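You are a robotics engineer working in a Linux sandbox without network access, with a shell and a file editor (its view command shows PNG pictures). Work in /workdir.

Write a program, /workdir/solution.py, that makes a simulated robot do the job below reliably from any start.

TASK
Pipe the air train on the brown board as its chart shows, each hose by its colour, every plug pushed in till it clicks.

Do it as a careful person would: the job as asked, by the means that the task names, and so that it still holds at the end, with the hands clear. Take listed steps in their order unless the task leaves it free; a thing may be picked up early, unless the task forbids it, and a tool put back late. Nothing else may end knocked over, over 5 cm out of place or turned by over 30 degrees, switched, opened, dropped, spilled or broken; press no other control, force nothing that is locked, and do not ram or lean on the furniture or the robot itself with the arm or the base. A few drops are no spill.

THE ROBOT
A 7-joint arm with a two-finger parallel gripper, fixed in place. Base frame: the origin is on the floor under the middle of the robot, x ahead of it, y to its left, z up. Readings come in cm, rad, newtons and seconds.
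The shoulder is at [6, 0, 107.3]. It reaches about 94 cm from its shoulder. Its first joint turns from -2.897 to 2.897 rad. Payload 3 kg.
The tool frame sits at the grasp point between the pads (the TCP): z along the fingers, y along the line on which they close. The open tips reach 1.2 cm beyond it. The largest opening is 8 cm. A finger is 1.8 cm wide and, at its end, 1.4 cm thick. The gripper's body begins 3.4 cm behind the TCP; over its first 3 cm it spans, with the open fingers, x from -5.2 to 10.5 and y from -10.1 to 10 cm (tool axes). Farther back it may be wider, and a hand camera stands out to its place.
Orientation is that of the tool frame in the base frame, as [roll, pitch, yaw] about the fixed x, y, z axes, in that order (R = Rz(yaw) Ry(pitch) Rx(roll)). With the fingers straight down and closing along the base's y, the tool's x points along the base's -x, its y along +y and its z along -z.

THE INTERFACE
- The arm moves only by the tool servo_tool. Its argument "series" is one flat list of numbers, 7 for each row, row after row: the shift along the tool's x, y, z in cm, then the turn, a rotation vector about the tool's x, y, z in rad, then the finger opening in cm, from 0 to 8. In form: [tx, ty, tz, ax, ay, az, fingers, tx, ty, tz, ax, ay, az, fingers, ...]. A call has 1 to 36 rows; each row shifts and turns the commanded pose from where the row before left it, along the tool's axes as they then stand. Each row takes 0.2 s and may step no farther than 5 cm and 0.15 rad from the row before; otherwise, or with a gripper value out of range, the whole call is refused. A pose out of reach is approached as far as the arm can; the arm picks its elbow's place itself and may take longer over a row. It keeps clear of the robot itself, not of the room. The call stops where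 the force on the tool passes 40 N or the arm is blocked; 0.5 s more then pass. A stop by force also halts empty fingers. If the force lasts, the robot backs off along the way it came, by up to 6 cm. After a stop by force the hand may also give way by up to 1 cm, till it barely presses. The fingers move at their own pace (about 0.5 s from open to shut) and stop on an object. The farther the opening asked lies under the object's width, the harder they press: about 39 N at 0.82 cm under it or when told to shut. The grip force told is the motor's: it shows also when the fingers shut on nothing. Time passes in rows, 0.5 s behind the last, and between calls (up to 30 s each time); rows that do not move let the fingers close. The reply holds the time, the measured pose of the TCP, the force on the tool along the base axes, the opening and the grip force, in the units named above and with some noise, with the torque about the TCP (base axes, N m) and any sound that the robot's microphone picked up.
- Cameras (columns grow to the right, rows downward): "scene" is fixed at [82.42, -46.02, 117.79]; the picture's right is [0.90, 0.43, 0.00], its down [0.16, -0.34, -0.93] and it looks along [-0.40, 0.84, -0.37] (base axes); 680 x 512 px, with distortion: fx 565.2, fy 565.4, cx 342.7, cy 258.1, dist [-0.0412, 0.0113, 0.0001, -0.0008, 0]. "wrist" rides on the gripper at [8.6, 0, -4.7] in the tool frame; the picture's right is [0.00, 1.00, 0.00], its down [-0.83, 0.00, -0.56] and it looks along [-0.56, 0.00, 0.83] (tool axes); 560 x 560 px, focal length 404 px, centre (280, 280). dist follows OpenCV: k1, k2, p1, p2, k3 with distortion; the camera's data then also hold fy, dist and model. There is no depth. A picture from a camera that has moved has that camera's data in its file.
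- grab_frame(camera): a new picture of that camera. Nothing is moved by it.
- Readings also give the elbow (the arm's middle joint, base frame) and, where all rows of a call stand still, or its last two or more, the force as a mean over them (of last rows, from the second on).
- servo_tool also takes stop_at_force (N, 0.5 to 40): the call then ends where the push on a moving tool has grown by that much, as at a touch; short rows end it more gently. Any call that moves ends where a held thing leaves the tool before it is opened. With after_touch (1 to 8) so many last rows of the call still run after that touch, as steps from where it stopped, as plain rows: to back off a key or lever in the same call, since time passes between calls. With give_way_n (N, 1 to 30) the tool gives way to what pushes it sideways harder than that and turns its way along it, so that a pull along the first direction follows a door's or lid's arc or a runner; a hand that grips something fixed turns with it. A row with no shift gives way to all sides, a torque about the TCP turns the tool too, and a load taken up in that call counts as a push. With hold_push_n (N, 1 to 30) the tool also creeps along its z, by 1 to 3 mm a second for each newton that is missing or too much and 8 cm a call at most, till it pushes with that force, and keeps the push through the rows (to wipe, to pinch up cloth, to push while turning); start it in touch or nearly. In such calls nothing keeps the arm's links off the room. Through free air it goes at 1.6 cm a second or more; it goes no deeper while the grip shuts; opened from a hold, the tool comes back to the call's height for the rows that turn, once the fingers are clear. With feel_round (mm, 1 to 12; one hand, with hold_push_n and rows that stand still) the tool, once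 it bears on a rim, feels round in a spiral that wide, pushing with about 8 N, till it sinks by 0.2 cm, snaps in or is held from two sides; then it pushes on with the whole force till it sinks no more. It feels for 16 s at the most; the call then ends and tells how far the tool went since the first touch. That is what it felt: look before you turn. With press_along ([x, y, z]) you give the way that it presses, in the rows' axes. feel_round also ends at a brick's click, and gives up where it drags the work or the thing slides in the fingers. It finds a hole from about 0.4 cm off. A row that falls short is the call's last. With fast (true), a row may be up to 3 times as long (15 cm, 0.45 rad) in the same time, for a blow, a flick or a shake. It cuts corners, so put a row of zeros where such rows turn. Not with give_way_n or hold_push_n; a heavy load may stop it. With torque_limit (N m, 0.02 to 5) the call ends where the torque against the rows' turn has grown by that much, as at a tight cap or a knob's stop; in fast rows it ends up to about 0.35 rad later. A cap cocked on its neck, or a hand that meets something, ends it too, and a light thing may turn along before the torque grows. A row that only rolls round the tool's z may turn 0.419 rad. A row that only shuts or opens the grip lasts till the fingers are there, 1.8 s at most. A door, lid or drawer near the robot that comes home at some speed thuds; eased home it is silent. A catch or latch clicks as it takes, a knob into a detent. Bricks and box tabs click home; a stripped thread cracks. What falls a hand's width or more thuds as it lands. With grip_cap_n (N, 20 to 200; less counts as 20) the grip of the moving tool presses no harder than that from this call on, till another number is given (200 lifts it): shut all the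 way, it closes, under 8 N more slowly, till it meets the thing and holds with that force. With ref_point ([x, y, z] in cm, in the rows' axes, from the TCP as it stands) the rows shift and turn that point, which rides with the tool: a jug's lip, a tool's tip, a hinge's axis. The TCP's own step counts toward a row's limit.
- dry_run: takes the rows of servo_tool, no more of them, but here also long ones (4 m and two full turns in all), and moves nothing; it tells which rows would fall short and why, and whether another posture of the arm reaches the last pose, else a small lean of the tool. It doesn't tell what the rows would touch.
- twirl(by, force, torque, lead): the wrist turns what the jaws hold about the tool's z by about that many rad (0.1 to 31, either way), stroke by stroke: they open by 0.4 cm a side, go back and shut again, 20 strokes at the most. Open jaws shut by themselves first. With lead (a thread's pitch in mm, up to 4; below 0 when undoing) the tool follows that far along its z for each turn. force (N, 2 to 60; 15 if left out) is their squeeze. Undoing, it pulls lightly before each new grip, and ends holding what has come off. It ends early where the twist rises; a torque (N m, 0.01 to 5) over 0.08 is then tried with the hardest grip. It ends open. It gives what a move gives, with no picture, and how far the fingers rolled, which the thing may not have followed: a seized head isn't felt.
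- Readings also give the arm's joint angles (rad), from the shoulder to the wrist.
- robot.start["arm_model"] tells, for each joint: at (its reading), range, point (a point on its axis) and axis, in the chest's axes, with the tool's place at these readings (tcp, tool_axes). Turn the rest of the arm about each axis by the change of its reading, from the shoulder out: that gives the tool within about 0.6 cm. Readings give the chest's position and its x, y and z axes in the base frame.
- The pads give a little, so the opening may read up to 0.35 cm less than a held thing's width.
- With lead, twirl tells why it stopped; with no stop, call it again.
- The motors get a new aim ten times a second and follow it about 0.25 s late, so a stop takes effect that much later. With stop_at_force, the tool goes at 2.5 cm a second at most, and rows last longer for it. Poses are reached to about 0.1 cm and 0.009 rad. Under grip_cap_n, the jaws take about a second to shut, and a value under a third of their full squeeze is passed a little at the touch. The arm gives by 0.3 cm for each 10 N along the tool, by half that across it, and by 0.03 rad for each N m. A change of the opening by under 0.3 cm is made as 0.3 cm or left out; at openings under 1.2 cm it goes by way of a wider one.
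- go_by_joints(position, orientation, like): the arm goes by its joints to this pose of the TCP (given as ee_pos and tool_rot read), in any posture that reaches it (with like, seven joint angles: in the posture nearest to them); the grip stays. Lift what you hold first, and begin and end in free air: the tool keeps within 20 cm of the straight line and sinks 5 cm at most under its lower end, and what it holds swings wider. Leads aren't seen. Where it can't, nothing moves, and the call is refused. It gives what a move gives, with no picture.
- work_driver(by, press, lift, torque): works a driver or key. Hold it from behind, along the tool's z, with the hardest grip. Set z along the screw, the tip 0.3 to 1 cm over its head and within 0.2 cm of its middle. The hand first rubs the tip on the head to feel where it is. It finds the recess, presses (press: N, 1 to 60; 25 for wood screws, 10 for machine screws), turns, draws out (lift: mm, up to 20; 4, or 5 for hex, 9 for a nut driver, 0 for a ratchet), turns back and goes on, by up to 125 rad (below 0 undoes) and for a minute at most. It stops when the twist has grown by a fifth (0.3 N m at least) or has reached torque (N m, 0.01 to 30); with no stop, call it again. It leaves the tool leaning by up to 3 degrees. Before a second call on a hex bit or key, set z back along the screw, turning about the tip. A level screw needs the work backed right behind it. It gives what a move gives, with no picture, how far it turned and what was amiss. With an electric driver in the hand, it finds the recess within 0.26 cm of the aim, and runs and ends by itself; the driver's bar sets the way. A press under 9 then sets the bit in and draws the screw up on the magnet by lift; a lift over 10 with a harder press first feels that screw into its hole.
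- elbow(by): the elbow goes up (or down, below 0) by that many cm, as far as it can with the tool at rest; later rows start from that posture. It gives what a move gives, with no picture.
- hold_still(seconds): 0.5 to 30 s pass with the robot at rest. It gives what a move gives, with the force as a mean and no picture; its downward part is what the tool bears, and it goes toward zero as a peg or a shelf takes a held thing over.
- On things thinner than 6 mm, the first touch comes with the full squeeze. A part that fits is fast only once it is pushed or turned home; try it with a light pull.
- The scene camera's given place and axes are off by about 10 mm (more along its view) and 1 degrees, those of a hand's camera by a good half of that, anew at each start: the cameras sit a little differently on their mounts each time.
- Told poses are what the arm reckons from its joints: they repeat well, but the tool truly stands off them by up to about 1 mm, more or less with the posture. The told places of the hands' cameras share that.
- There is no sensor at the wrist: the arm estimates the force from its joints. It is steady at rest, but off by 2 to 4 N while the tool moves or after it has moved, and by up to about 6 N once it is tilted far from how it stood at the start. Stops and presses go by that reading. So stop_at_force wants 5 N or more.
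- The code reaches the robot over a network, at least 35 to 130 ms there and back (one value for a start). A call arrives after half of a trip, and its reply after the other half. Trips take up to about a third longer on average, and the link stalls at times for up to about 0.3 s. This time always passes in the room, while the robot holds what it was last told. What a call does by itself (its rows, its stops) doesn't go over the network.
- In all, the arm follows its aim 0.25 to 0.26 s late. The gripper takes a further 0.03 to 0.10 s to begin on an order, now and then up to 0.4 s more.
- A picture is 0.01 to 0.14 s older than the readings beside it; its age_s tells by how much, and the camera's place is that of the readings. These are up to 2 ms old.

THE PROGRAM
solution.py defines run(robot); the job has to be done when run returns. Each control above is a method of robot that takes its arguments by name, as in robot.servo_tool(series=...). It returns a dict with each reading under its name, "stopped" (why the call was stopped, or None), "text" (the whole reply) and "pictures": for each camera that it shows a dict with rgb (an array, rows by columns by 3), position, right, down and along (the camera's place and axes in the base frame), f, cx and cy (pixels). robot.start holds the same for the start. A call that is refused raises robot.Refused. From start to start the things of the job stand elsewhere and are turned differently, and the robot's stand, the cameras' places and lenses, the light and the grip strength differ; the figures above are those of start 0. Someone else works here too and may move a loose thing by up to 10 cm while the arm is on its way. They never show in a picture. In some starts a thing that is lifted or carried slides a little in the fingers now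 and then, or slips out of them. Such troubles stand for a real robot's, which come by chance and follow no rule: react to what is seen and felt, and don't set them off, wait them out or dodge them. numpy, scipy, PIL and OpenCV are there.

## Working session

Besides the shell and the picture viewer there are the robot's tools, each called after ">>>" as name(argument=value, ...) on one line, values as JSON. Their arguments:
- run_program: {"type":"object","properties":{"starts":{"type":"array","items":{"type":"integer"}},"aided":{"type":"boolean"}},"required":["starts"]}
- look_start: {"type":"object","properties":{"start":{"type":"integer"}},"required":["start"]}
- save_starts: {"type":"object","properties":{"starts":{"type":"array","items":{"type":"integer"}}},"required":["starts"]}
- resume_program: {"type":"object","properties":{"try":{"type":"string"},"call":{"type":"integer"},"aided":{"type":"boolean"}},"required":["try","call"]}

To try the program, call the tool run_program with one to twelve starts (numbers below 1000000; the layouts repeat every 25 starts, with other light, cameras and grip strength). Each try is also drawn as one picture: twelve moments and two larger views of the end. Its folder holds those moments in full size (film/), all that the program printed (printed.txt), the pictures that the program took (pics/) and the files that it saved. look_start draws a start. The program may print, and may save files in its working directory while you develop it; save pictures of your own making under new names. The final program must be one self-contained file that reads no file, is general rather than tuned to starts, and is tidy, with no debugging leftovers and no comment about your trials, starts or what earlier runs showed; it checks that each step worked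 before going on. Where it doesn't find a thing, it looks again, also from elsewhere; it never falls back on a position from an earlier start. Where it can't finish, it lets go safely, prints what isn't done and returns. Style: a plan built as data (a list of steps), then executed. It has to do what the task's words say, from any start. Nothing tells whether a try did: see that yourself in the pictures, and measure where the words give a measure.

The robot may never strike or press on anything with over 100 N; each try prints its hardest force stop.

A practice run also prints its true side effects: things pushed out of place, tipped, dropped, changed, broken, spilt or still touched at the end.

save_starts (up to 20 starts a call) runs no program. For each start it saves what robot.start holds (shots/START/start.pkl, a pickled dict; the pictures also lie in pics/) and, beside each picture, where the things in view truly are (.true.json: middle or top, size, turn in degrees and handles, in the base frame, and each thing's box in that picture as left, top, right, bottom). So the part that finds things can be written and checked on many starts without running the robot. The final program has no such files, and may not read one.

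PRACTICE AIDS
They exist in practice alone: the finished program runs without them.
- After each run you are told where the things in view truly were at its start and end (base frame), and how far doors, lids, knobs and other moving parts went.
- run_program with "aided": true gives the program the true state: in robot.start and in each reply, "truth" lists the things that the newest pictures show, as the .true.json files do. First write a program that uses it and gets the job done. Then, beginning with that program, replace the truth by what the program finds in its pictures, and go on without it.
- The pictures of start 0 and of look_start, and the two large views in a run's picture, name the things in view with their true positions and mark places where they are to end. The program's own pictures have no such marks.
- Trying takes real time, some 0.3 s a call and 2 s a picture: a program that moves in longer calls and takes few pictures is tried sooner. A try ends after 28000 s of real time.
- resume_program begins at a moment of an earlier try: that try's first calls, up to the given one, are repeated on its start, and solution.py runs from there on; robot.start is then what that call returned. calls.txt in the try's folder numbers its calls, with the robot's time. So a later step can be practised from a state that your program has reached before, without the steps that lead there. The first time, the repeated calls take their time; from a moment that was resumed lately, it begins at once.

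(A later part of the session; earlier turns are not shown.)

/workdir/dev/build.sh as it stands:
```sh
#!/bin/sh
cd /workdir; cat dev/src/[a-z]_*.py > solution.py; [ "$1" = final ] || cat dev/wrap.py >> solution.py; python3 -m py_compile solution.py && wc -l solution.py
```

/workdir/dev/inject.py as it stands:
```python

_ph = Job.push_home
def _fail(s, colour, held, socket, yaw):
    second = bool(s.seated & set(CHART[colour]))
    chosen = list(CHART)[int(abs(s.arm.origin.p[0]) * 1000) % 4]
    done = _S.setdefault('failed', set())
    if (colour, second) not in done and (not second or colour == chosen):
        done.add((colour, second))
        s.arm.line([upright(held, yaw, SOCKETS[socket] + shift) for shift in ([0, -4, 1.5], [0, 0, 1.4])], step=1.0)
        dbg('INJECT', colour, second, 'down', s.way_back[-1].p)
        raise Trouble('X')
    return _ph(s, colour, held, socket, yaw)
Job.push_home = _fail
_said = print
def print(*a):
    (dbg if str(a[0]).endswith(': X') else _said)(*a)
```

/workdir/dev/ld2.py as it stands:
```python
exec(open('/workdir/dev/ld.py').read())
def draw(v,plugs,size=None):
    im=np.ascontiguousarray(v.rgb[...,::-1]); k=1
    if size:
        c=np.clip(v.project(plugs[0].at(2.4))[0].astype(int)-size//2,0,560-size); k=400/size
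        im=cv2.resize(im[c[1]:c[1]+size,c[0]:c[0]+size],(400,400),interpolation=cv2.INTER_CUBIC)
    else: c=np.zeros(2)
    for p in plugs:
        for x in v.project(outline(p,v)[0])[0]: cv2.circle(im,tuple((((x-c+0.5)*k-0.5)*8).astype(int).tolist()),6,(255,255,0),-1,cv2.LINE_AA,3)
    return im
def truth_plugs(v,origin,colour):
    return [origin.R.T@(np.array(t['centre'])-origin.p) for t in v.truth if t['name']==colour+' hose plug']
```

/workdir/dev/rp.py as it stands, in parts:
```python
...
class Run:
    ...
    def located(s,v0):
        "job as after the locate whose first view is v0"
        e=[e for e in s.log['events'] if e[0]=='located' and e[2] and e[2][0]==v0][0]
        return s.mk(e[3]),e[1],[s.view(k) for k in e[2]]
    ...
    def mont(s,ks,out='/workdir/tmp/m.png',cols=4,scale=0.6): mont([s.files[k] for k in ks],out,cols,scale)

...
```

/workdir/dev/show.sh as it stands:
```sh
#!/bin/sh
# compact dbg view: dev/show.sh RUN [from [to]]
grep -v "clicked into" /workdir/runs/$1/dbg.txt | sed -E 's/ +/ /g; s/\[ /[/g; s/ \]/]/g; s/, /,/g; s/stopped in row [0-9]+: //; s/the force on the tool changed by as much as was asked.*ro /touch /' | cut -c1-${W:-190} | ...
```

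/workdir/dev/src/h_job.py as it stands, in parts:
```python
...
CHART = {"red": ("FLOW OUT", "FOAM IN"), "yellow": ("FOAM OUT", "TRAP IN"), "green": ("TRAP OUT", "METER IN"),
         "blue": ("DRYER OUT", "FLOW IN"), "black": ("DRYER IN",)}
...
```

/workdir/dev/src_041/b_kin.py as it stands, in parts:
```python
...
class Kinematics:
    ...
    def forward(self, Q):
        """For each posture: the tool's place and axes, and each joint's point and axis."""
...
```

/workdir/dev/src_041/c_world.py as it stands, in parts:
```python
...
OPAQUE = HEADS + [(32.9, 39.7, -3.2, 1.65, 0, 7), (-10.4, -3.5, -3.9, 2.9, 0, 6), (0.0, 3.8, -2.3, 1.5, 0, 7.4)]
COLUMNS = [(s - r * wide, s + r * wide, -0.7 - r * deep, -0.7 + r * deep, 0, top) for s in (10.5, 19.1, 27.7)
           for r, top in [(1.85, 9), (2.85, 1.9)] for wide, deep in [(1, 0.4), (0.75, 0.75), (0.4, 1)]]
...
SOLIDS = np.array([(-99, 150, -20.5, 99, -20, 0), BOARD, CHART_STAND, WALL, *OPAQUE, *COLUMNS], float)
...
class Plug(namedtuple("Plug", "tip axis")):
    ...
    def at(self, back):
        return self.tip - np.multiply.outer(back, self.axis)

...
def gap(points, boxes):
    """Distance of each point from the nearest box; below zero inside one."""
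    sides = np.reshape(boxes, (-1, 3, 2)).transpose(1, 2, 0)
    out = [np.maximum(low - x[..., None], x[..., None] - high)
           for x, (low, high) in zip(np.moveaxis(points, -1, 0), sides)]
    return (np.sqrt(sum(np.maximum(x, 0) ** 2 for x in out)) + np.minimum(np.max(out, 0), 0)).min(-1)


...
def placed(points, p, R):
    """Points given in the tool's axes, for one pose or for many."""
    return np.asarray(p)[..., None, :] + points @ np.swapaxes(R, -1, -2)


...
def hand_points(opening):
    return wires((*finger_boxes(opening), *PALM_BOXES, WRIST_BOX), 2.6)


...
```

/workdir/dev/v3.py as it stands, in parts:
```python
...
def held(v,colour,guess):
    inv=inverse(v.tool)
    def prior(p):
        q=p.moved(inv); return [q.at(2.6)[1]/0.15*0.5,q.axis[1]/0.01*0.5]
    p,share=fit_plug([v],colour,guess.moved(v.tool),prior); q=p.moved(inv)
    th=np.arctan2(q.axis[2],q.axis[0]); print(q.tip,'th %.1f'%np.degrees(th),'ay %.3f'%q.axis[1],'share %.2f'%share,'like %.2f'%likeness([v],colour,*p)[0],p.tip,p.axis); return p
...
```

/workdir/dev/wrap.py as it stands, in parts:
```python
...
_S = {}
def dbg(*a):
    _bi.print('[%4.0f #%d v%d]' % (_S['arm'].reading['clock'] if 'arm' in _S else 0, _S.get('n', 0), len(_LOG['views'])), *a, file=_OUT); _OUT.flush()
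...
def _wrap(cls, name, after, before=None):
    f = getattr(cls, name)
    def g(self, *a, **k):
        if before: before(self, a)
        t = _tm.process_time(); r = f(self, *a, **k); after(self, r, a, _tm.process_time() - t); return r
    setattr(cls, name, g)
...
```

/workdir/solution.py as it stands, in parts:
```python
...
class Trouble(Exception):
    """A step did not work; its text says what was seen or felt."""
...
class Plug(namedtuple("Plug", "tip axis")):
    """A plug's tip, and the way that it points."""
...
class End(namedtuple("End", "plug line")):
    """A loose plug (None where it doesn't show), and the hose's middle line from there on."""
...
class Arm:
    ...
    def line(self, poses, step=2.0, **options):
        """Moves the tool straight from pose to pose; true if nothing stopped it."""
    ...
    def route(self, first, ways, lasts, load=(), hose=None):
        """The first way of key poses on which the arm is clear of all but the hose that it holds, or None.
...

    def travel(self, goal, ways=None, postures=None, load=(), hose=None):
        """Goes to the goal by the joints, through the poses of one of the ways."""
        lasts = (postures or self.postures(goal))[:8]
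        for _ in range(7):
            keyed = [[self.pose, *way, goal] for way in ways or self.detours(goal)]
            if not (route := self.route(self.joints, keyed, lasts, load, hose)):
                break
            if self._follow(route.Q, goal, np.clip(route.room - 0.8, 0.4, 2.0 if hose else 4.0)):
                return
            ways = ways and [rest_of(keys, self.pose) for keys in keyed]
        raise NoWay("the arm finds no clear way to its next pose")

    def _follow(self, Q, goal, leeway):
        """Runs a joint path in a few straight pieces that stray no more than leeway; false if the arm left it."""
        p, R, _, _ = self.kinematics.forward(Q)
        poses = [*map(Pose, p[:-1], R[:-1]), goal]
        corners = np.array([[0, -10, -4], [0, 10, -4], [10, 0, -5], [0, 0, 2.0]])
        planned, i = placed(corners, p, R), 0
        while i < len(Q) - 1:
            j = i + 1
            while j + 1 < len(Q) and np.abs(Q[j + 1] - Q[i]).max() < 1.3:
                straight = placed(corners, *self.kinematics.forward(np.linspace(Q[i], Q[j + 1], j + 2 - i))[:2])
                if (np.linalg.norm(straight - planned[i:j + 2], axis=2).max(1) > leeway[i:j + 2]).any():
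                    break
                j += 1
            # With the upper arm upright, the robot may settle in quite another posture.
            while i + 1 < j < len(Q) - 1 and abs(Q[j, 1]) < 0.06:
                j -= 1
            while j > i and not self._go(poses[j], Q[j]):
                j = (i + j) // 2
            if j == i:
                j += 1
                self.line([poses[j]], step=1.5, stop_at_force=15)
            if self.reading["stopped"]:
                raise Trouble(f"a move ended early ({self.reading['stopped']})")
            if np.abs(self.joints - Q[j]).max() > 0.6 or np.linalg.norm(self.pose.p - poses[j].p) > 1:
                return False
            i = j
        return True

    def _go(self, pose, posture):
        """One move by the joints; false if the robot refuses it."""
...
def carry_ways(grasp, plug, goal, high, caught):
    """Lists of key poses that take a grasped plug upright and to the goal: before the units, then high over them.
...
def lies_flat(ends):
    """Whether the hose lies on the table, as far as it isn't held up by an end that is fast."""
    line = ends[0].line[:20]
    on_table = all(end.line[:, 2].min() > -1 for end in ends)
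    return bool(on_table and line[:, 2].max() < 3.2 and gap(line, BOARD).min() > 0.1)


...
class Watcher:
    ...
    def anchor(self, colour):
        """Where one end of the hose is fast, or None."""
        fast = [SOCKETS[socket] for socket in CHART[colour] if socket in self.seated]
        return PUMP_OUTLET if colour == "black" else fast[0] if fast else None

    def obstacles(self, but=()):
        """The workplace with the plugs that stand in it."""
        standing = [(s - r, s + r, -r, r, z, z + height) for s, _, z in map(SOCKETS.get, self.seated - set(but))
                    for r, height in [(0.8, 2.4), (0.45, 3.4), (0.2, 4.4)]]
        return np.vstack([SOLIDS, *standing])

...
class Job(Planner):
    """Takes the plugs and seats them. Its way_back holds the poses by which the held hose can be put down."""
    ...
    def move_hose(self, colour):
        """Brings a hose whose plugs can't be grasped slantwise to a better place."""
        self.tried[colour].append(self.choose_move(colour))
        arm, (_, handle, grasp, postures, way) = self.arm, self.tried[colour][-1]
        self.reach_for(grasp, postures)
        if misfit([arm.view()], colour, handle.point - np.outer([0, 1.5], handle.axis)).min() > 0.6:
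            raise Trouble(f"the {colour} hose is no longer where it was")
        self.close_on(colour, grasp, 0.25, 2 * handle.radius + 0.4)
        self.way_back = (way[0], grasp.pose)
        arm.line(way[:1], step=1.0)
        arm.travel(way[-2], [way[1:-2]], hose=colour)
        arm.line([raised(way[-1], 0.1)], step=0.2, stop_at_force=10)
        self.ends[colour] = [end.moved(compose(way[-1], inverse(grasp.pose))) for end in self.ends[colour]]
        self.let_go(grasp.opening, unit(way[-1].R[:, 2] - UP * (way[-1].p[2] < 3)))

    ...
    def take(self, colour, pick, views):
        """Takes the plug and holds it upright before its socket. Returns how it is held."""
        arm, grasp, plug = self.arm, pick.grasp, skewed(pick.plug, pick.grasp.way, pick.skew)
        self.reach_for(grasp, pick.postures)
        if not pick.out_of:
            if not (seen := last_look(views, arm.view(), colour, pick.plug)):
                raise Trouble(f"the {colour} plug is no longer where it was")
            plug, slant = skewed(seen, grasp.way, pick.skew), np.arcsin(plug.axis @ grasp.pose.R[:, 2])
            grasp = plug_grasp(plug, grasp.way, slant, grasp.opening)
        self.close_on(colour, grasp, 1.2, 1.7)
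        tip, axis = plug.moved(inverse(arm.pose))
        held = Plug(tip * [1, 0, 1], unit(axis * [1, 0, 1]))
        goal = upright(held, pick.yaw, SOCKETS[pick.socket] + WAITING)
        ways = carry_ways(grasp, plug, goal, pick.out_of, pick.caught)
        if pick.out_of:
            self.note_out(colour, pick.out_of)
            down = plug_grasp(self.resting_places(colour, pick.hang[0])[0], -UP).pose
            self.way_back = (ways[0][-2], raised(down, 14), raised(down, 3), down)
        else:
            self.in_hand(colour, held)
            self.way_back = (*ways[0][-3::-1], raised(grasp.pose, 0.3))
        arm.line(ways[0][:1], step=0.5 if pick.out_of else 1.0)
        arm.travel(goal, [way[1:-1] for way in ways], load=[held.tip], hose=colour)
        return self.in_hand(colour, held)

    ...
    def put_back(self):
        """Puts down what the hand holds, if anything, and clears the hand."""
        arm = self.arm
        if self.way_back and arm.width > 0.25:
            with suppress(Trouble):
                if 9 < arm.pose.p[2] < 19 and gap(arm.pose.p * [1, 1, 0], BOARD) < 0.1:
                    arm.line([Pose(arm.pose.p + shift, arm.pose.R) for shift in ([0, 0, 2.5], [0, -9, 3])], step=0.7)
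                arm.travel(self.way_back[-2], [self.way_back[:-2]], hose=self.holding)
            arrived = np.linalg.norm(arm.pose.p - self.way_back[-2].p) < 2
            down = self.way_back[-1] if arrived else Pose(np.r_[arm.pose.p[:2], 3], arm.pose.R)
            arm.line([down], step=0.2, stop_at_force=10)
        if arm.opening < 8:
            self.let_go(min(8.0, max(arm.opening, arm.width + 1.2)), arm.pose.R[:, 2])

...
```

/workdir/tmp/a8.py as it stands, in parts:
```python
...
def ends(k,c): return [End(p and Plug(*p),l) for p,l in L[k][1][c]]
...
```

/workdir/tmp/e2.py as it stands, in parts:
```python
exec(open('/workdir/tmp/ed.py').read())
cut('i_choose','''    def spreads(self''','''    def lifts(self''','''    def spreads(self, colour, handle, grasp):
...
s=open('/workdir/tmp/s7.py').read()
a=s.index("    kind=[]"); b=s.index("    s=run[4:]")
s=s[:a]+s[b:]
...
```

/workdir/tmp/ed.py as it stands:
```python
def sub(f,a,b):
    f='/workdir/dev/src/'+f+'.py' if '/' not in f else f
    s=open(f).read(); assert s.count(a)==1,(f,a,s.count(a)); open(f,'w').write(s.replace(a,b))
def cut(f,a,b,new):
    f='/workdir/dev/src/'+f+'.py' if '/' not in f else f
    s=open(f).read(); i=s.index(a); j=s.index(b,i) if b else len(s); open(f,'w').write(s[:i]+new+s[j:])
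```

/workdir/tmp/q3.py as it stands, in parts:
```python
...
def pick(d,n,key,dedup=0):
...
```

```bash
cd /workdir && for s in 704 700 717; do echo "=== $s"; W=170 dev/show.sh 047_start$s | grep -E "INJECT (blue|green)" -A3 | grep -v "refused\|held change\|: X\| into " | cut -c1-170; done; echo; cat > tmp/t.py <<'E'
exec(open('/workdir/dev/rp.py').read())
R=Run('047_start704')
j,c,views=R.located(100)
K=j.arm.kinematics; o=j.arm.origin
J=[x for x in R.log['joints'] if x[2] is not None]
calls=[l.split() for l in open(R.d+'/calls.txt')]
idx=[int(c[0]) for c in calls if c[-1]=='go_by_joints']
for n,(q0,kw,q1) in zip(idx,J):
    if 608<=n<=623:
        Q=np.linspace(q0,kw['like'],15); p,Rr,P,A=K.forward(Q)
        g=gap(placed(hand_points(0.5),p,Rr),SOLIDS).min(1)
        print(n,np.round(q0,2),np.round(kw['like'],2),np.round(q1,2),'\n    tcp',p[0].round(1),p[-1].round(1),'end',K.forward(q1)[0][0].round(1),'room',g.min().round(1))
print([' '.join(c) for c in calls[608:624]])
R.mont([100,101,103,104],cols=4,scale=0.7)
E
python tmp/t.py
```

```text
=== 704
[886 #557 v91] INJECT blue False down [28.35 -15. 1.95]
[957 #606 v103] located blue [100,101,102] (([22.4,-6.7,1.3],[-0.87,0.08,-0.49]),38,[-8.5,-11.1]) err [0.1] truth [[22.5,-6.7,1.3],[22.8,-2.5,3.6]]
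--
[1412 #881 v142] INJECT green False down [43.35 -15. 1.95]
[1444 #901 v145] located green [142,143,144] (([42.3,-15.1,1.0],[-1.0,0.08,0.01]),38,[-7.2,-7.2]) (([42.7,-7.4,0.9],[-0.96,0.29,0.03]),38,[6.5,-5.5]) err [0.3,0.2]
=== 700
[598 #381 v75] INJECT green False down [43.35 -9. 1.95]
[645 #411 v81] located green [78,79,80] (([42.3,-8.9,0.8],[-1.0,-0.06,-0.04]),38,[4.0,-4.7]) (([44.1,-4.9,0.8],[-0.83,0.55,0.11]),38,[-3.1,-4.3]) err [0.2,0.1]
--
[1030 #674 v127] INJECT green True down [29.05 -12.02 3.07]
[1061 #693 v130] located green [127,128,129] (([29.1,-10.5,1.9],[-0.03,-0.6,-0.8]),32,np.False_) err [0.1]
--
[1204 #788 v144] INJECT blue False down [43.35 -15. 1.95]
[1249 #819 v150] located blue [147,148,149] (([40.0,-8.3,1.0],[-0.38,-0.91,-0.12]),38,[-8.5,-8.0]) (([28.7,-3.7,5.1],[-0.64,-0.28,-0.72]),36,np.False_) err [0.2,0.2]
=== 717
[870 #592 v92] INJECT green False down [18.35 -15. 1.95]
[930 #634 v101] located green [98,99,100] (([19.0,-8.5,0.8],[-0.98,0.2,-0.02]),38,[6.2,-6.5]) (([17.6,-15.1,0.8],[-1.0,0.05,-0.01]),38,[-7.0,-6.3]) err [0.1,0.1]
--
[1126 #769 v122] INJECT blue False down [43.35 -15. 1.95]
[1156 #789 v125] located blue [122,123,124] (([43.8,-8.9,0.8],[-0.99,0.14,-0.01]),38,[6.1,-6.5]) (([42.5,-15.0,0.9],[-1.0,0.04,-0.04]),38,[-6.7,-6.1]) err [0.1,0.2]

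608 [-1.38  1.01  1.96  2.42 -0.93  1.42 -0.3 ] [-1.21  0.37  1.59  2.19 -0.16  1.39 -0.9 ] [-1.2   0.38  1.59  2.18 -0.17  1.4  -0.89] 
    tcp [ 32.7 -12.4  29.5] [ 32.9 -11.3  26.8] end [ 32.9 -11.3  26.8] room 8.4
609 [-1.2   0.38  1.59  2.18 -0.17  1.4  -0.89] [-1.09  0.17  1.4   2.19  0.09  1.35 -1.11] [-1.08  0.15  1.38  2.19  0.11  1.35 -1.12] 
    tcp [ 32.9 -11.3  26.8] [ 33.  -10.9  25.9] end [ 33.  -10.9  25.9] room 8.1
610 [-1.08  0.15  1.38  2.19  0.11  1.35 -1.12] [-0.63 -0.13  0.8   2.46  0.84  1.03 -1.75] [-0.56 -0.12  0.74  2.46  0.83  1.02 -1.75] 
    tcp [ 33.  -10.9  25.9] [ 33.3 -10.   23.4] end [33.4 -9.9 23.5] room 8.0
611 [-0.56 -0.12  0.74  2.46  0.83  1.02 -1.75] [ 0.09 -0.07  0.12  2.66  1.86  0.76 -2.62] [ 0.05 -0.07  0.16  2.66  1.87  0.77 -2.62] 
    tcp [33.4 -9.9 23.5] [33.7 -8.6 20. ] end [33.7 -8.6 19.9] room 9.2
612 [ 0.05 -0.07  0.16  2.66  1.87  0.77 -2.62] [ 0.67  0.01 -0.37  2.7   2.65  0.79 -3.24] [ 0.09  0.01  0.2   2.7   2.64  0.79 -3.24] 
    tcp [33.7 -8.6 19.9] [34.  -7.6 17.4] end [34.  -7.6 17.4] room 6.0
619 [ 0.13  0.09  0.22  2.54  2.69  0.68 -3.24] [ 0.13  0.08  0.21  2.53  2.63  0.67 -3.19] [ 0.13  0.09  0.23  2.53  2.64  0.67 -3.2 ] 
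    tcp [34.4 -2.2 18.7] [34.7 -2.1 19.2] end [34.3 -2.2 18.8] room 5.2
620 [ 0.13  0.09  0.23  2.53  2.64  0.67 -3.2 ] [ 0.18 -0.16  0.21  2.52  2.47  0.5  -2.93] [ 0.14  0.    0.25  2.55  2.59  0.59 -3.14] 
    tcp [34.3 -2.2 18.8] [34.7 -2.1 29.5] end [33.  -2.6 21.1] room 5.5
621 [ 0.14  0.    0.25  2.55  2.59  0.59 -3.14] [ 0.4   0.08 -0.05  2.54  2.68  0.69 -3.21] [ 0.39  0.08 -0.04  2.54  2.69  0.69 -3.21] 
    tcp [33.  -2.6 21.1] [34.7 -2.1 19.1] end [34.6 -2.1 19.1] room 5.5
['609 967.4 s go_by_joints', '610 969.3 s go_by_joints', '611 971.5 s go_by_joints', '612 973.4 s go_by_joints', '613 974.7 s hold_still', '614 974.8 s grab_frame', '615 977.3 s servo_tool', '616 979.0 s servo_tool', '617 980.0 s servo_tool', '618 981.5 s servo_tool', '619 982.5 s go_by_joints', '620 983.7 s go_by_joints', '621 985.1 s go_by_joints', '622 989.9 s servo_tool', '623 990.8 s servo_tool', '624 992.6 s servo_tool']
```

View /workdir/tmp/m.png

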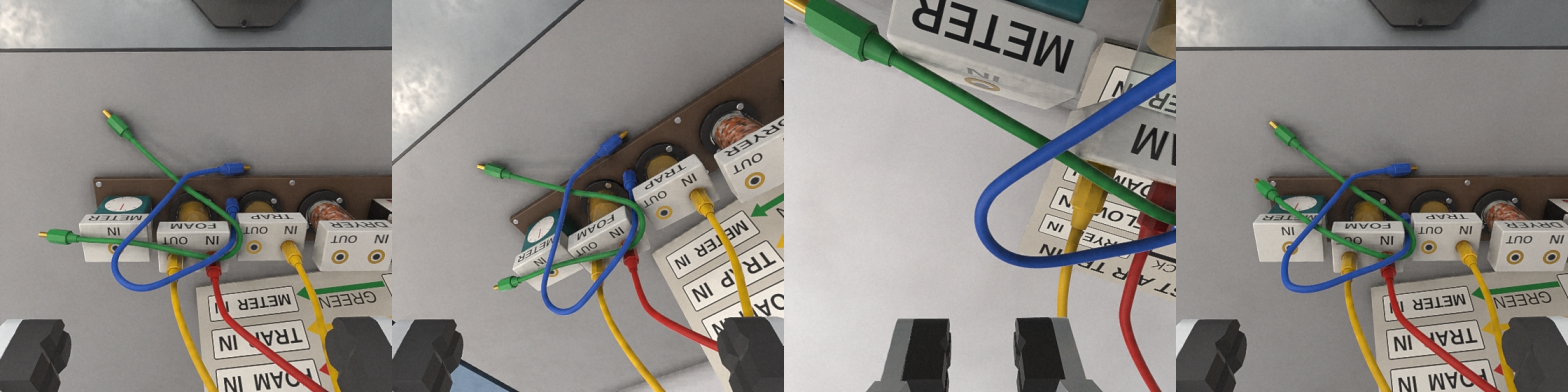

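```bash
cd /workdir && cat > tmp/downs.py <<'E'
import re,sys,glob
for d in sorted(glob.glob(f'/workdir/runs/{sys.argv[1]}_start*')):
    L=[re.sub(r' +',' ',l).replace('[ ','[') for l in open(d+'/dbg.txt')]
    out=[]
    for i,l in enumerate(L):
        m=re.search(r'INJECT (\w+) (\w+) down \[(\S+) (\S+)',l)
        if m and m[2]=='False' and m[1]!='black':
            nx=next((x for x in L[i:] if 'located '+m[1] in x),'')
            P=re.findall(r'\(\(\[(\S+), (\S+), (\S+)\]',nx)
            ok=len(P)==2 and all(float(p[2])<1.3 and float(p[1])>-18.5 for p in P)
            out.append(f"{m[1][:3]}@{float(m[3]):.0f},{float(m[4]):.0f}:"+('ok' if ok else str([tuple(round(float(x)) for x in p) for p in P]).replace(' ','')))
    print(d[-3:],*out)
E
python tmp/downs.py 047; grep -ho "passed its limit at [0-9]* N" runs/0[2-4]*/dbg.txt | sort | uniq -c | awk '{printf "%s×%s ", $6,$1}'; echo; W=170 dev/show.sh 047_start717 | sed -n '/#789/,/#837/p' | cut -c1-170; W=170 dev/show.sh 047_start700 | sed -n '/#819/,/#991/p' | grep -v "held change\|refused" | cut -c1-170
```

```text
700 red@48,-15:ok yel@43,-15:ok gre@43,-9:ok blu@43,-15:[(40,-8,1),(29,-4,5)]
701 red@7,-15:ok yel@23,-15:ok gre@23,-15:ok blu@43,-15:ok
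704 red@7,-15:[(13,-12,1),(16,-5,3)] yel@23,-15:ok blu@28,-15:[(22,-7,1)] gre@43,-15:ok
706 red@3,-15:ok yel@22,-15:ok gre@43,-15:[(42,-7,2),(42,-15,1)] blu@43,-9:ok
707 red@43,-15:ok yel@43,-15:ok gre@43,-15:ok blu@43,-15:ok
710 red@17,-15:[(18,-14,1)] yel@28,-15:ok gre@43,-15:ok blu@43,-15:ok
713 red@7,-15:ok yel@28,-15:ok blu@28,-15:ok gre@43,-15:ok
717 red@-2,-15:ok yel@18,-15:ok gre@18,-15:ok blu@43,-15:ok
719 red@12,-15:ok yel@23,-15:ok gre@23,-15:ok blu@28,-15:ok
722 red@7,-15:ok yel@28,-15:ok gre@43,-15:ok blu@43,-15:ok
149×2 40×22 42×1 43×4 44×2 45×3 46×2 48×1 49×2 50×2 52×2 55×2 58×2 
[1156 #789 v125] located blue [122,123,124] (([43.8,-8.9,0.8],[-0.99,0.14,-0.01]),38,[6.1,-6.5]) (([42.5,-15.0,0.9],[-1.0,0.04,-0.04]),38,[-6.7,-6.1]) err [0.1,0.2]
[1156 #789 v125] pick [42.49 -15. 0.85] way [0.04 -0. -1.] skew 0 slant 45 3.4 room 1.6 hose 0.96 DRYER OUT 50 [-6.67 0. -6.12] 1s
[1204 #819 v129] into DRYER OUT depths [0.43 1.16 1.49] off [0.08 -0.06]
[1228 #837 v132] located blue [129,130,131] (([13.5,2.7,12.1],[-0.14,0.23,-0.96]),38,np.False_) err [0.2]
[1249 #819 v150] located blue [147,148,149] (([40.0,-8.3,1.0],[-0.38,-0.91,-0.12]),38,[-8.5,-8.0]) (([28.7,-3.7,5.1],[-0.64,-0.28,-0.72]),36,np.False_) err [0.2,0.2]
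[1249 #819 v150] pick [28.7 -3.68 5.13] way [-0.16 0.96 -0.24] skew 0 slant 45 3.4 room 0.3 hose 0.77 DRYER OUT 50 [-8.5 0. -12.] 2s
[1293 #849 v154] into DRYER OUT depths [0.43 1.04 1.45] off [0.08 -0.13]
[1369 #898 v163] located blue [160,161,162] (([31.5,-2.6,5.6],[-0.03,-0.01,-1.0]),24,np.False_) err [0.3]
[1369 #898 v163] RESEAT [31.45 -2.59 5.61] ('DRYER OUT',array([-0.17,0.98,0.]),array([18.31,-5.86,-6.49]),'FLOW IN','0',array([18.31,-5.86,4.11])) 2s
[1385 #906 v163] ! servo_tool ['heard: pop'] [0.5,1.3,-1.7] w 1.42
[1406 #920 v165] into FLOW IN depths [0.56 1.54] off [-0.02 0.05]
[1502 #991 v183] located blue [180,181,182] (None,56,None) err [] truth [[31.9,-1.4,7.1],[0.1,-0.0,10.5]]
```

```bash
cd /workdir && cat > tmp/e.py <<'E'
exec(open('/workdir/tmp/ed.py').read())
sub('f_arm','''    def travel(self, goal, ways=None, postures=None, load=(), hose=None):
''','''    def travel(self, goal, ways=None, postures=None, load=(), hose=None, gently=False):
''')
sub('f_arm','''np.clip(route.room - 0.8, 0.4, 2.0 if hose else 4.0)):''','''np.clip(route.room - 0.8, 0.4, 2.0 if hose else 4.0), gently):''')
sub('f_arm','''    def _follow(self, Q, goal, leeway):
        """Runs a joint path in a few straight pieces that stray no more than leeway; false if the arm left it."""
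''','''    def _follow(self, Q, goal, leeway, gently):
        """Runs a joint path in a few straight pieces that stray no more than leeway; false if the arm left it.

        A joint move is too quick to stop at a snag: gently, slow rows move the tool, and it only sets the posture.
        """
''')
sub('f_arm','''np.abs(Q[j + 1] - Q[i]).max() < 1.3:''','''np.abs(Q[j + 1] - Q[i]).max() < (0.5 if gently else 1.3):''')
sub('f_arm','''            while j > i and not self._go(poses[j], Q[j]):
''','''            if gently and not self.line(poses[i + 1:j + 1], step=0.8) and "blocked" not in self.reading["stopped"]:
                raise Trouble(f"a slow pull ended early ({self.reading['stopped']})")
            while j > i and not self._go(poses[j], Q[j]) and not gently:
''')
sub('h_job','''    def obstacles(self, but=()):
''','''    def may_snag(self, colour):
        """True unless the hose was seen to lie flat on the table, or its one loose plug to hang before the units."""
        plug, fast = self.ends[colour][0].plug, self.anchor(colour) is not None
        return not (lies_flat(self.ends[colour]) or (fast and plug and plug.tip[1] < -4.5))

    def obstacles(self, but=()):
''')
sub('j_work','''        arm.travel(way[-2], [way[1:-2]], hose=colour)
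''','''        arm.travel(way[-2], [way[1:-2]], hose=colour, gently=self.may_snag(colour))
''')
sub('j_work','''        ways = carry_ways(grasp, plug, goal, pick.out_of, pick.caught)
        if pick.out_of:
''','''        ways, gently = carry_ways(grasp, plug, goal, pick.out_of, pick.caught), self.may_snag(colour)
        if pick.out_of:
''')
sub('j_work','''load=[held.tip], hose=colour)
        if pick.hang''','''load=[held.tip], hose=colour, gently=gently)
        if pick.hang''')
sub('j_work','''[self.way_back[:-2]], hose=self.holding)''','''[self.way_back[:-2]], hose=self.holding, gently=True)''')
E
python tmp/e.py && dev/build.sh final && python tmp/lint.py; cat >> dev/wrap.py <<'E'
def _fb(s, a): _S['t0'] = s.reading['clock']
def _fa(s, r, a, t):
    if a[3]: dbg('   gently', r, len(a[0]), 'nodes %.0fs' % (s.reading['clock'] - _S['t0']))
_wrap(Arm, '_follow', _fa, _fb)
E
cat > tmp/t.py <<'E'
exec(open('/workdir/dev/rp.py').read())
import collections
c=collections.Counter()
for d in sorted(glob.glob('/workdir/runs/04[02]_start*')):
    R=Run(d); k=0
    for e in R.log['events']:
        if e[0]=='located':
            j=Job.__new__(Job); j.seated=e[3]['seated']; j.ends={cc:[End(p and Plug(*p),l) for p,l in es] for cc,es in e[3]['ends'].items()}
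            c[(e[1]=='black',j.anchor(e[1]) is not None,bool(j.may_snag(e[1])))]+=1
print('(black, fast, may snag):',sorted(c.items()))
E
python tmp/t.py; dev/build.sh && cat dev/inject.py >> solution.py && python -m py_compile solution.py
```

```text
1978 solution.py
(black, fast, may snag): [((False, False, False), 134), ((False, False, True), 4), ((False, True, False), 12), ((False, True, True), 94), ((True, True, False), 25)]
2082 solution.py
```

```bash
cd /workdir && cat > tmp/t.py <<'E'
exec(open('/workdir/dev/rp.py').read())
T=[]
for d in sorted(glob.glob('/workdir/runs/04[02]_start*')):
    R=Run(d)
    for e in R.log['events']:
        if e[0]=='located' and e[1]!='black' and e[3]['seated']&set(CHART[e[1]]):
            p=e[3]['ends'][e[1]][0][0]
            if p: T.append([*Plug(*p).at(2.4),gap(Plug(*p).at(np.linspace(0,4.8,7)),OPAQUE+COLUMNS).min()])
T=np.array(T); T=T[np.argsort(T[:,1])]
print(len(T),np.histogram(T[:,1],[-20,-8,-6,-5,-4.5,-4,-3.5,-3,-2,9]))
print(' '.join('(%.0f,%.1f,%.1f|%.1f)'%tuple(t) for t in T[::2]))
E
python tmp/t.py
```

```text
103 (array([ 1,  1,  5,  6, 31, 40,  9,  5,  5]), array([-20. ,  -8. ,  -6. ,  -5. ,  -4.5,  -4. ,  -3.5,  -3. ,  -2. ,   9. ]))
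(16,-9.8,1.7|5.2) (24,-5.8,4.6|2.4) (21,-5.1,3.6|1.6) (20,-5.0,3.6|1.3) (27,-4.8,9.3|0.4) (18,-4.6,3.6|0.9) (32,-4.5,3.5|1.0) (33,-4.5,3.8|0.8) (9,-4.3,4.9|0.8) (32,-4.3,4.4|0.8) (32,-4.3,3.6|0.7) (9,-4.3,6.3|1.4) (33,-4.3,4.0|0.5) (37,-4.2,3.7|0.7) (9,-4.2,5.0|0.9) (25,-4.2,5.6|1.6) (22,-4.2,5.7|1.3) (32,-4.1,6.1|1.0) (22,-4.1,5.7|1.2) (32,-4.1,4.9|0.7) (8,-4.1,6.4|1.3) (8,-4.0,5.5|1.5) (21,-4.0,7.4|0.7) (25,-3.9,5.7|1.5) (30,-3.9,5.1|1.0) (33,-3.9,4.1|0.2) (25,-3.8,7.0|1.0) (26,-3.8,8.0|0.8) (32,-3.8,3.9|0.5) (25,-3.8,5.9|1.3) (26,-3.7,7.4|0.8) (25,-3.7,5.9|1.3) (32,-3.7,5.8|0.1) (25,-3.7,5.8|1.2) (25,-3.7,6.7|0.9) (25,-3.6,7.4|0.7) (7,-3.6,5.1|1.1) (8,-3.6,7.6|0.7) (26,-3.6,7.3|0.7) (8,-3.6,5.5|1.4) (30,-3.5,5.1|0.9) (29,-3.5,6.9|0.5) (8,-3.5,7.1|0.6) (27,-3.4,5.3|0.7) (30,-3.4,6.7|0.6) (5,-3.4,4.8|0.6) (5,-3.2,4.3|0.9) (8,-2.9,4.4|0.3) (41,-2.8,3.6|0.8) (31,-1.7,12.0|0.5) (4,-0.0,10.6|-0.8) (42,1.2,3.5|1.3)
```

```bash
cd /workdir && cat > tmp/e.py <<'E'
exec(open('/workdir/tmp/ed.py').read())
sub('h_job','''(fast and plug and plug.tip[1] < -4.5))''','''(fast and plug and plug.at(2.4)[1] < -3.2))''')
E
python tmp/e.py && dev/build.sh final && python tmp/lint.py; dev/build.sh && cat dev/inject.py >> solution.py && python -m py_compile solution.py
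```

```text
1978 solution.py
2082 solution.py
```

>>> run_program(starts=[700,704,717,725,729,735], aided=true)

```text
start 700: the program ran to its end; ended at 1569 s after 1026 calls; force stops 0; side effects: none; picture: runs/048_start700/film.png
truly, at the start (base frame, cm): blue air hose middle [80.5, 24.2, 74.5]; blue hose plug middle [71.1, 16.7, 74.8], turned 25.0 degrees; blue hose plug middle [69.5, 22.2, 74.7], turned -93.0 degrees; red air hose middle [25.3, 37.2, 74.4]; red hose plug middle [35.7, 31.5, 74.7], turned 43.0 degrees; red hose plug middle [32.0, 28.3, 74.7], turned 42.0 degrees; yellow air hose middle [50.7, 21.1, 74.4]; yellow hose plug middle [39.4, 24.6, 74.7], turned -125.0 degrees; yellow hose plug middle [42.4, 28.4, 74.7], turned -127.0 degrees; green air hose middle [73.0, 17.6, 75.2]; green hose plug middle [72.5, 6.1, 74.8], turned -1.0 degrees; green hose plug middle [68.9, 8.0, 74.9], turned -17.0 degrees; black air hose middle [23.8, 64.0, 76.9]; black hose plug middle [12.1, 59.5, 74.7], turned -55.0 degrees
truly, at the end (base frame, cm): blue air hose middle [39.7, 48.4, 94.3]; blue hose plug middle [43.9, 41.7, 86.1], turned 79.0 degrees; blue hose plug middle [35.2, 50.5, 84.6], turned -105.0 degrees; red air hose middle [46.3, 41.4, 94.9]; red hose plug middle [53.4, 32.3, 86.1], turned 90.0 degrees; red hose plug middle [37.9, 47.8, 84.6], turned 79.0 degrees; yellow air hose middle [51.2, 35.0, 95.9]; yellow hose plug middle [56.1, 29.6, 86.1], turned 95.0 degrees; yellow hose plug middle [47.4, 38.3, 84.1], turned 94.0 degrees; green air hose middle [54.8, 29.9, 93.4]; green hose plug middle [60.8, 24.8, 84.1], turned -137.0 degrees; green hose plug middle [50.1, 35.6, 84.1], turned -159.0 degrees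; black air hose middle [35.0, 53.1, 92.3]; black hose plug middle [41.3, 44.4, 86.1], turned 35.0 degrees
all nine plugs are in

start 704: the program ran to its end; ended at 1819 s after 1154 calls; force stops 0; side effects: none; picture: runs/048_start704/film.png
truly, at the start (base frame, cm): blue air hose middle [66.5, 9.2, 74.6]; blue hose plug middle [56.6, 2.5, 74.8], turned -49.0 degrees; blue hose plug middle [55.7, 7.5, 74.8], turned -68.0 degrees; red air hose middle [21.4, 43.4, 74.4]; red hose plug middle [28.2, 33.5, 74.7], turned 5.0 degrees; red hose plug middle [23.4, 32.7, 74.7], turned 10.0 degrees; yellow air hose middle [44.5, 21.1, 74.4]; yellow hose plug middle [33.5, 25.2, 74.7], turned -129.0 degrees; yellow hose plug middle [36.5, 29.0, 74.7], turned -133.0 degrees; green air hose middle [70.6, 2.4, 75.0]; green hose plug middle [68.4, -8.6, 75.0], turned 154.0 degrees; green hose plug middle [66.6, -7.6, 74.8], turned 159.0 degrees; black air hose middle [18.2, 59.2, 76.9]; black hose plug middle [5.2, 53.3, 74.7], turned -68.0 degrees
truly, at the end (base frame, cm): blue air hose middle [38.3, 41.5, 90.6]; blue hose plug middle [40.5, 38.2, 86.1], turned 138.0 degrees; blue hose plug middle [31.7, 46.9, 84.6], turned -142.0 degrees; red air hose middle [42.3, 37.5, 94.8]; red hose plug middle [49.9, 28.7, 86.1], turned 86.0 degrees; red hose plug middle [34.4, 44.3, 84.6], turned 53.0 degrees; yellow air hose middle [48.1, 31.6, 95.9]; yellow hose plug middle [52.6, 26.0, 86.1], turned 93.0 degrees; yellow hose plug middle [43.8, 34.8, 84.1], turned 95.0 degrees; green air hose middle [52.1, 26.3, 94.8]; green hose plug middle [46.5, 32.1, 84.1], turned -89.0 degrees; green hose plug middle [57.3, 21.3, 84.1], turned -87.0 degrees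; black air hose middle [26.8, 47.0, 91.8]; black hose plug middle [37.7, 40.9, 86.1], turned 48.0 degrees
pipe the blue hose: the fingers closed to 0.46 cm | all nine plugs are in

start 717: the program ran to its end; ended at 2013 s after 1444 calls; force stops 0; side effects: none; picture: runs/048_start717/film.png
truly, at the start (base frame, cm): blue air hose middle [59.1, 18.6, 74.4]; blue hose plug middle [52.9, 8.5, 74.7], turned -50.0 degrees; blue hose plug middle [50.5, 11.8, 74.7], turned -47.0 degrees; red air hose middle [20.3, 46.2, 74.4]; red hose plug middle [28.2, 37.0, 74.7], turned 5.0 degrees; red hose plug middle [23.4, 36.2, 74.7], turned 10.0 degrees; yellow air hose middle [44.0, 16.3, 74.4]; yellow hose plug middle [34.4, 22.1, 74.7], turned -142.0 degrees; yellow hose plug middle [38.2, 25.1, 74.7], turned -138.0 degrees; green air hose middle [68.7, 13.3, 74.4]; green hose plug middle [67.2, 1.5, 74.7], turned -26.0 degrees; green hose plug middle [62.9, 3.8, 74.7], turned -27.0 degrees; black air hose middle [15.8, 65.5, 76.9]; black hose plug middle [2.5, 64.4, 74.7], turned -56.0 degrees
truly, at the end (base frame, cm): blue air hose middle [33.6, 48.5, 94.7]; blue hose plug middle [36.9, 41.7, 86.1], turned -175.0 degrees; blue hose plug middle [28.1, 50.5, 84.6], turned 85.0 degrees; red air hose middle [40.4, 43.2, 93.4]; red hose plug middle [46.4, 32.3, 86.1], turned 91.0 degrees; red hose plug middle [30.9, 47.8, 84.6], turned 104.0 degrees; yellow air hose middle [44.6, 35.1, 95.5]; yellow hose plug middle [49.1, 29.6, 86.1], turned 93.0 degrees; yellow hose plug middle [40.3, 38.3, 84.1], turned 95.0 degrees; green air hose middle [49.2, 32.0, 94.2]; green hose plug middle [53.8, 24.8, 84.1], turned 92.0 degrees; green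 hose plug middle [42.9, 35.6, 84.1], turned 79.0 degrees; black air hose middle [28.4, 53.2, 92.2]; black hose plug middle [34.2, 44.4, 86.1], turned 7.0 degrees
pipe the red hose: the arm finds no clear way to its next pose | pipe the red hose: the arm finds no clear way to its next pose | all nine plugs are in

start 725: the program ran to its end; ended at 6898 s after 4638 calls; force stops 1, the hardest at 57 N; side effects: none; picture: runs/048_start725/film.png
truly, at the start (base frame, cm): blue air hose middle [80.5, 24.2, 74.5]; blue hose plug middle [71.1, 16.7, 74.8], turned 25.0 degrees; blue hose plug middle [69.5, 22.2, 74.7], turned -93.0 degrees; red air hose middle [25.3, 37.2, 74.4]; red hose plug middle [35.7, 31.5, 74.7], turned 43.0 degrees; red hose plug middle [32.0, 28.3, 74.7], turned 42.0 degrees; yellow air hose middle [50.7, 21.1, 74.4]; yellow hose plug middle [39.4, 24.6, 74.7], turned -125.0 degrees; yellow hose plug middle [42.4, 28.4, 74.7], turned -127.0 degrees; green air hose middle [73.0, 17.6, 75.2]; green hose plug middle [72.5, 6.1, 74.8], turned -1.0 degrees; green hose plug middle [68.9, 8.0, 74.9], turned -17.0 degrees; black air hose middle [23.8, 64.0, 76.9]; black hose plug middle [12.1, 59.5, 74.7], turned -55.0 degrees; air train chart middle [58.1, 67.4, 87.3], turned -33.0 degrees
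truly, at the end (base frame, cm): blue air hose middle [38.8, 32.5, 85.1]; blue hose plug middle [44.0, 41.7, 86.1], turned -92.0 degrees; blue hose plug middle [41.1, 33.8, 75.0], turned 145.0 degrees; red air hose middle [48.9, 43.7, 92.9]; red hose plug middle [53.5, 32.3, 86.3], turned 96.0 degrees; red hose plug middle [37.9, 47.8, 84.6], turned 56.0 degrees; yellow air hose middle [51.5, 35.2, 95.9]; yellow hose plug middle [56.1, 29.6, 86.1], turned 95.0 degrees; yellow hose plug middle [47.4, 38.3, 84.2], turned 93.0 degrees; green air hose middle [56.4, 31.8, 94.1]; green hose plug middle [60.9, 24.8, 84.1], turned 151.0 degrees; green hose plug middle [50.0, 35.6, 84.1], turned 156.0 degrees; black air hose middle [35.5, 53.4, 92.1]; black hose plug middle [41.3, 44.4, 86.1], turned 56.0 degrees
 reach | check the blue hose: its second plug stays out of the hand's reach | check the blue hose: the open hand stopped short of its grasp | check the blue hose: the open hand stopped short of its grasp | check the blue hose: its second plug stays out of the hand's reach | not done: blue in FLOW IN

start 729: the program ran to its end; ended at 2360 s after 1522 calls; force stops 0; side effects: none; picture: runs/048_start729/film.png
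truly, at the start (base frame, cm): blue air hose middle [66.5, 9.2, 74.6]; blue hose plug middle [56.6, 2.5, 74.8], turned -49.0 degrees; blue hose plug middle [55.7, 7.5, 74.8], turned -68.0 degrees; red air hose middle [21.4, 43.4, 74.4]; red hose plug middle [28.2, 33.5, 74.7], turned 5.0 degrees; red hose plug middle [23.4, 32.7, 74.7], turned 10.0 degrees; yellow air hose middle [44.5, 21.1, 74.4]; yellow hose plug middle [33.5, 25.2, 74.7], turned -129.0 degrees; yellow hose plug middle [36.5, 29.0, 74.7], turned -133.0 degrees; green air hose middle [70.6, 2.4, 75.0]; green hose plug middle [68.4, -8.6, 75.0], turned 154.0 degrees; green hose plug middle [66.6, -7.6, 74.8], turned 159.0 degrees; black air hose middle [18.2, 59.2, 76.9]; black hose plug middle [5.2, 53.3, 74.7], turned -68.0 degrees; air train chart middle [49.0, 56.8, 87.3], turned -37.0 degrees
truly, at the end (base frame, cm): blue air hose middle [38.5, 42.2, 92.7]; blue hose plug middle [40.5, 38.1, 86.1], turned -150.0 degrees; blue hose plug middle [31.7, 46.9, 84.6], turned -41.0 degrees; red air hose middle [43.7, 37.6, 93.9]; red hose plug middle [34.4, 44.3, 84.6], turned 157.0 degrees; red hose plug middle [49.9, 28.7, 86.1], turned -115.0 degrees; yellow air hose middle [48.1, 31.5, 95.9]; yellow hose plug middle [52.6, 26.0, 86.1], turned 95.0 degrees; yellow hose plug middle [43.8, 34.8, 84.1], turned 96.0 degrees; green air hose middle [51.6, 26.3, 94.8]; green hose plug middle [46.5, 32.1, 84.1], turned -162.0 degrees; green hose plug middle [57.3, 21.3, 84.1], turned -175.0 degrees; black air hose middle [26.6, 46.9, 91.4]; black hose plug middle [37.7, 40.9, 86.1], turned 45.0 degrees
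pipe the red hose: the arm finds no clear way to its next pose | all nine plugs are in

start 735: the program ran to its end; ended at 1711 s after 1143 calls; force stops 0; side effects: none; picture: runs/048_start735/film.png
truly, at the start (base frame, cm): blue air hose middle [69.2, 18.7, 74.4]; blue hose plug middle [61.9, 9.4, 74.7], turned -57.0 degrees; blue hose plug middle [59.4, 13.6, 74.8], turned -158.0 degrees; red air hose middle [21.3, 40.1, 74.4]; red hose plug middle [31.3, 33.8, 74.7], turned 40.0 degrees; red hose plug middle [27.4, 30.8, 74.7], turned 39.0 degrees; yellow air hose middle [51.2, 14.7, 74.4]; yellow hose plug middle [40.7, 17.6, 74.7], turned -108.0 degrees; yellow hose plug middle [42.5, 22.2, 74.7], turned -149.0 degrees; green air hose middle [66.5, 7.6, 74.4]; green hose plug middle [61.5, -3.2, 74.7], turned -44.0 degrees; green hose plug middle [58.1, 0.3, 74.7], turned -45.0 degrees; black air hose middle [18.7, 60.8, 76.9]; black hose plug middle [4.9, 57.9, 74.7], turned -66.0 degrees
truly, at the end (base frame, cm): blue air hose middle [35.7, 44.0, 95.7]; blue hose plug middle [40.4, 38.2, 86.1], turned 165.0 degrees; blue hose plug middle [31.7, 46.9, 84.6], turned 147.0 degrees; red air hose middle [43.9, 37.9, 94.0]; red hose plug middle [34.4, 44.2, 84.6], turned -19.0 degrees; red hose plug middle [49.9, 28.7, 86.1], turned -6.0 degrees; yellow air hose middle [49.6, 32.8, 94.9]; yellow hose plug middle [43.9, 34.8, 84.1], turned -175.0 degrees; yellow hose plug middle [52.6, 26.0, 86.1], turned 51.0 degrees; green air hose middle [52.3, 28.6, 94.1]; green hose plug middle [57.3, 21.3, 84.1], turned 154.0 degrees; green hose plug middle [46.5, 32.1, 84.1], turned 71.0 degrees; black air hose middle [29.9, 48.9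, 92.8]; black hose plug middle [37.7, 40.9, 86.1], turned 27.0 degrees
pipe the blue hose: a move ended early (stopped in row 2: the arm was blocked (arm near the robot's body); the commanded pose is now the measured one) | all nine plugs are in
```

```bash
cd /workdir && cp dev/final_041.py solution.py; python tmp/downs.py 048; for d in runs/048_*; do echo "== $d"; W=150 dev/show.sh ${d#runs/} | grep -E "gently|passed its limit|thud|>>|blocked" | grep -v "not to be seen" | cut -c1-135 | head -40; done
```

```text
700 red@48,-15:ok yel@43,-15:ok gre@43,-9:[(42,-9,2),(43,-8,1)] blu@43,-15:ok
704 red@7,-15:[(12,-12,1),(16,-4,4)] yel@23,-15:ok blu@28,-15:[(24,-10,1)] gre@43,-15:ok
717 red@-2,-15:ok yel@18,-15:ok gre@18,-15:ok blu@43,-15:ok
725 red@43,-15:ok yel@43,-15:ok gre@43,-9:ok blu@43,-15:ok
729 red@7,-15:[(14,-12,1),(16,-5,3)] yel@23,-15:ok blu@28,-15:[(29,-10,1)] gre@43,-15:ok
735 red@17,-15:ok yel@22,-15:ok gre@43,-15:ok blu@43,-15:ok
== runs/048_start700
[168 #101 v23] gently True 19 nodes 22s
[436 #273 v52] gently True 19 nodes 20s
[588 #369 v68] gently True 7 nodes 9s
[728 #466 v81] gently True 16 nodes 22s
[875 #565 v96] gently True 13 nodes 33s
[1017 #660 v108] gently True 19 nodes 30s
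[1298 #844 v134] gently True 18 nodes 28s
[1569 #1020 v156] >> all nine plugs are in
== runs/048_start704
[193 #118 v23] gently True 18 nodes 32s
[272 #170 v31] gently True 11 nodes 21s
[484 #308 v50] gently True 19 nodes 29s
[697 #444 v70] gently True 19 nodes 19s
[801 #513 v81] gently True 19 nodes 31s
[920 #586 v92] gently True 12 nodes 18s
[995 #632 v99] >> pipe the blue hose: the fingers closed to 0.46 cm
[1259 #798 v125] gently True 19 nodes 24s
[1512 #964 v154] gently True 19 nodes 25s
[1819 #1152 v176] >> all nine plugs are in
== runs/048_start717
[251 #158 v27] gently True 19 nodes 31s
[354 #236 v41] >> pipe the red hose: the arm finds no clear way to its next pose
[367 #246 v41] gently True 10 nodes 13s
[430 #293 v46] >> pipe the red hose: the arm finds no clear way to its next pose
[446 #305 v46] gently True 10 nodes 16s
[669 #456 v66] gently True 19 nodes 25s
[818 #553 v79] gently True 7 nodes 18s
[954 #649 v92] gently True 19 nodes 23s
[1192 #814 v118] gently True 17 nodes 24s
[1396 #941 v137] gently True 23 nodes 32s
[1562 #1047 v154] gently True 22 nodes 33s
[1740 #1173 v169] gently True 20 nodes 34s
[2013 #1354 v191] >> all nine plugs are in
== runs/048_start725
[154 #101 v23] gently True 19 nodes 19s
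[342 #227 v45] gently True 10 nodes 14s
[488 #324 v58] gently True 19 nodes 19s
[668 #447 v80] ! go_by_joints ['heard: thud'] [0.5,-0.6,-1.7] w 1.39
[706 #474 v81] gently True 16 nodes 21s
[927 #612 v102] gently True 12 nodes 18s
[991 #657 v107] gently True 12 nodes 17s
[1197 #803 v126] gently True 19 nodes 28s
[1444 #961 v151] gently True 23 nodes 31s
[1624 #1078 v168] gently True 22 nodes 32s
[1800 #1189 v185] gently True 23 nodes 32s
[1984 #1309 v205] gently True 22 nodes 30s
[2008 #1324 v207] >> pipe the blue hose: its second plug stays out of the hand's reach
[2079 #1364 v210] gently True 27 nodes 40s
[2080 #1366 v211] >> pipe the blue hose: the blue plug doesn't sit right in the fingers
[2101 #1376 v211] gently True 20 nodes 21s
[2180 #1429 v221] gently False 26 nodes 12s
[2180 #1430 v221] ! servo_tool [] the force on the tool passed its limit at 57 N (the readings are from after the stop); the c [-5.2,16
[2181 #1430 v221] >> pipe the blue hose: a slow pull ended early (the force on the tool passed its limit at 57 N (the readings are from
[2192 #1434 v221] gently True 9 nodes 11s
[2259 #1481 v229] gently True 16 nodes 22s
[2441 #1599 v249] gently True 22 nodes 32s
[2763 #1816 v284] >> pipe the blue hose: its second plug stays out of the hand's reach
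[3336 #2184 v339] >> pipe the blue hose: its second plug stays out of the hand's reach
[3895 #2548 v394] >> pipe the blue hose: its second plug stays out of the hand's reach
[3975 #2602 v400] gently True 18 nodes 25s
[4754 #3123 v477] >> check the blue hose: its second plug stays out of the hand's reach
[5281 #3477 v532] >> check the blue hose: its second plug stays out of the hand's reach
[5753 #3799 v581] >> check the blue hose: its second plug stays out of the hand's reach
[6255 #4137 v635] >> check the blue hose: the open hand stopped short of its grasp
[6365 #4205 v644] >> check the blue hose: the open hand stopped short of its grasp
[6880 #4551 v690] >> check the blue hose: its second plug stays out of the hand's reach
[6898 #4565 v693] >> not done: blue in FLOW IN
== runs/048_start729
[198 #121 v23] gently True 18 nodes 33s
[283 #176 v31] gently True 16 nodes 29s
[642 #395 v59] >> pipe the red hose: the arm finds no clear way to its next pose
[659 #409 v59] gently True 15 nodes 17s
[837 #522 v70] gently True 13 nodes 23s
[1007 #635 v83] gently True 19 nodes 32s
[1216 #770 v103] gently True 19 nodes 20s
[1294 #828 v111] gently True 17 nodes 30s
[1516 #963 v131] gently True 22 nodes 38s
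[1793 #1151 v159] gently True 12 nodes 20s
[1825 #1171 v160] gently True 19 nodes 22s
[1916 #1237 v168] gently True 22 nodes 32s
[2077 #1339 v183] gently True 19 nodes 25s
[2360 #1517 v205] >> all nine plugs are in
== runs/048_start735
[194 #126 v23] gently True 18 nodes 32s
[488 #316 v50] gently True 16 nodes 26s
[626 #409 v66] gently True 7 nodes 10s
[755 #497 v79] gently True 19 nodes 20s
[1095 #728 v113] gently True 19 nodes 21s
[1195 #793 v122] ! servo_tool [] the arm was blocked (arm near the robot's body); the commanded pose is now the measured one [0.4,-3.7,
[1197 #793 v122] >> pipe the blue hose: a move ended early (the arm was blocked (arm near the robot's body); the commanded pose is now 
[1253 #830 v125] gently True 16 nodes 24s
[1446 #961 v143] gently True 19 nodes 28s
[1711 #1139 v165] >> all nine plugs are in
```

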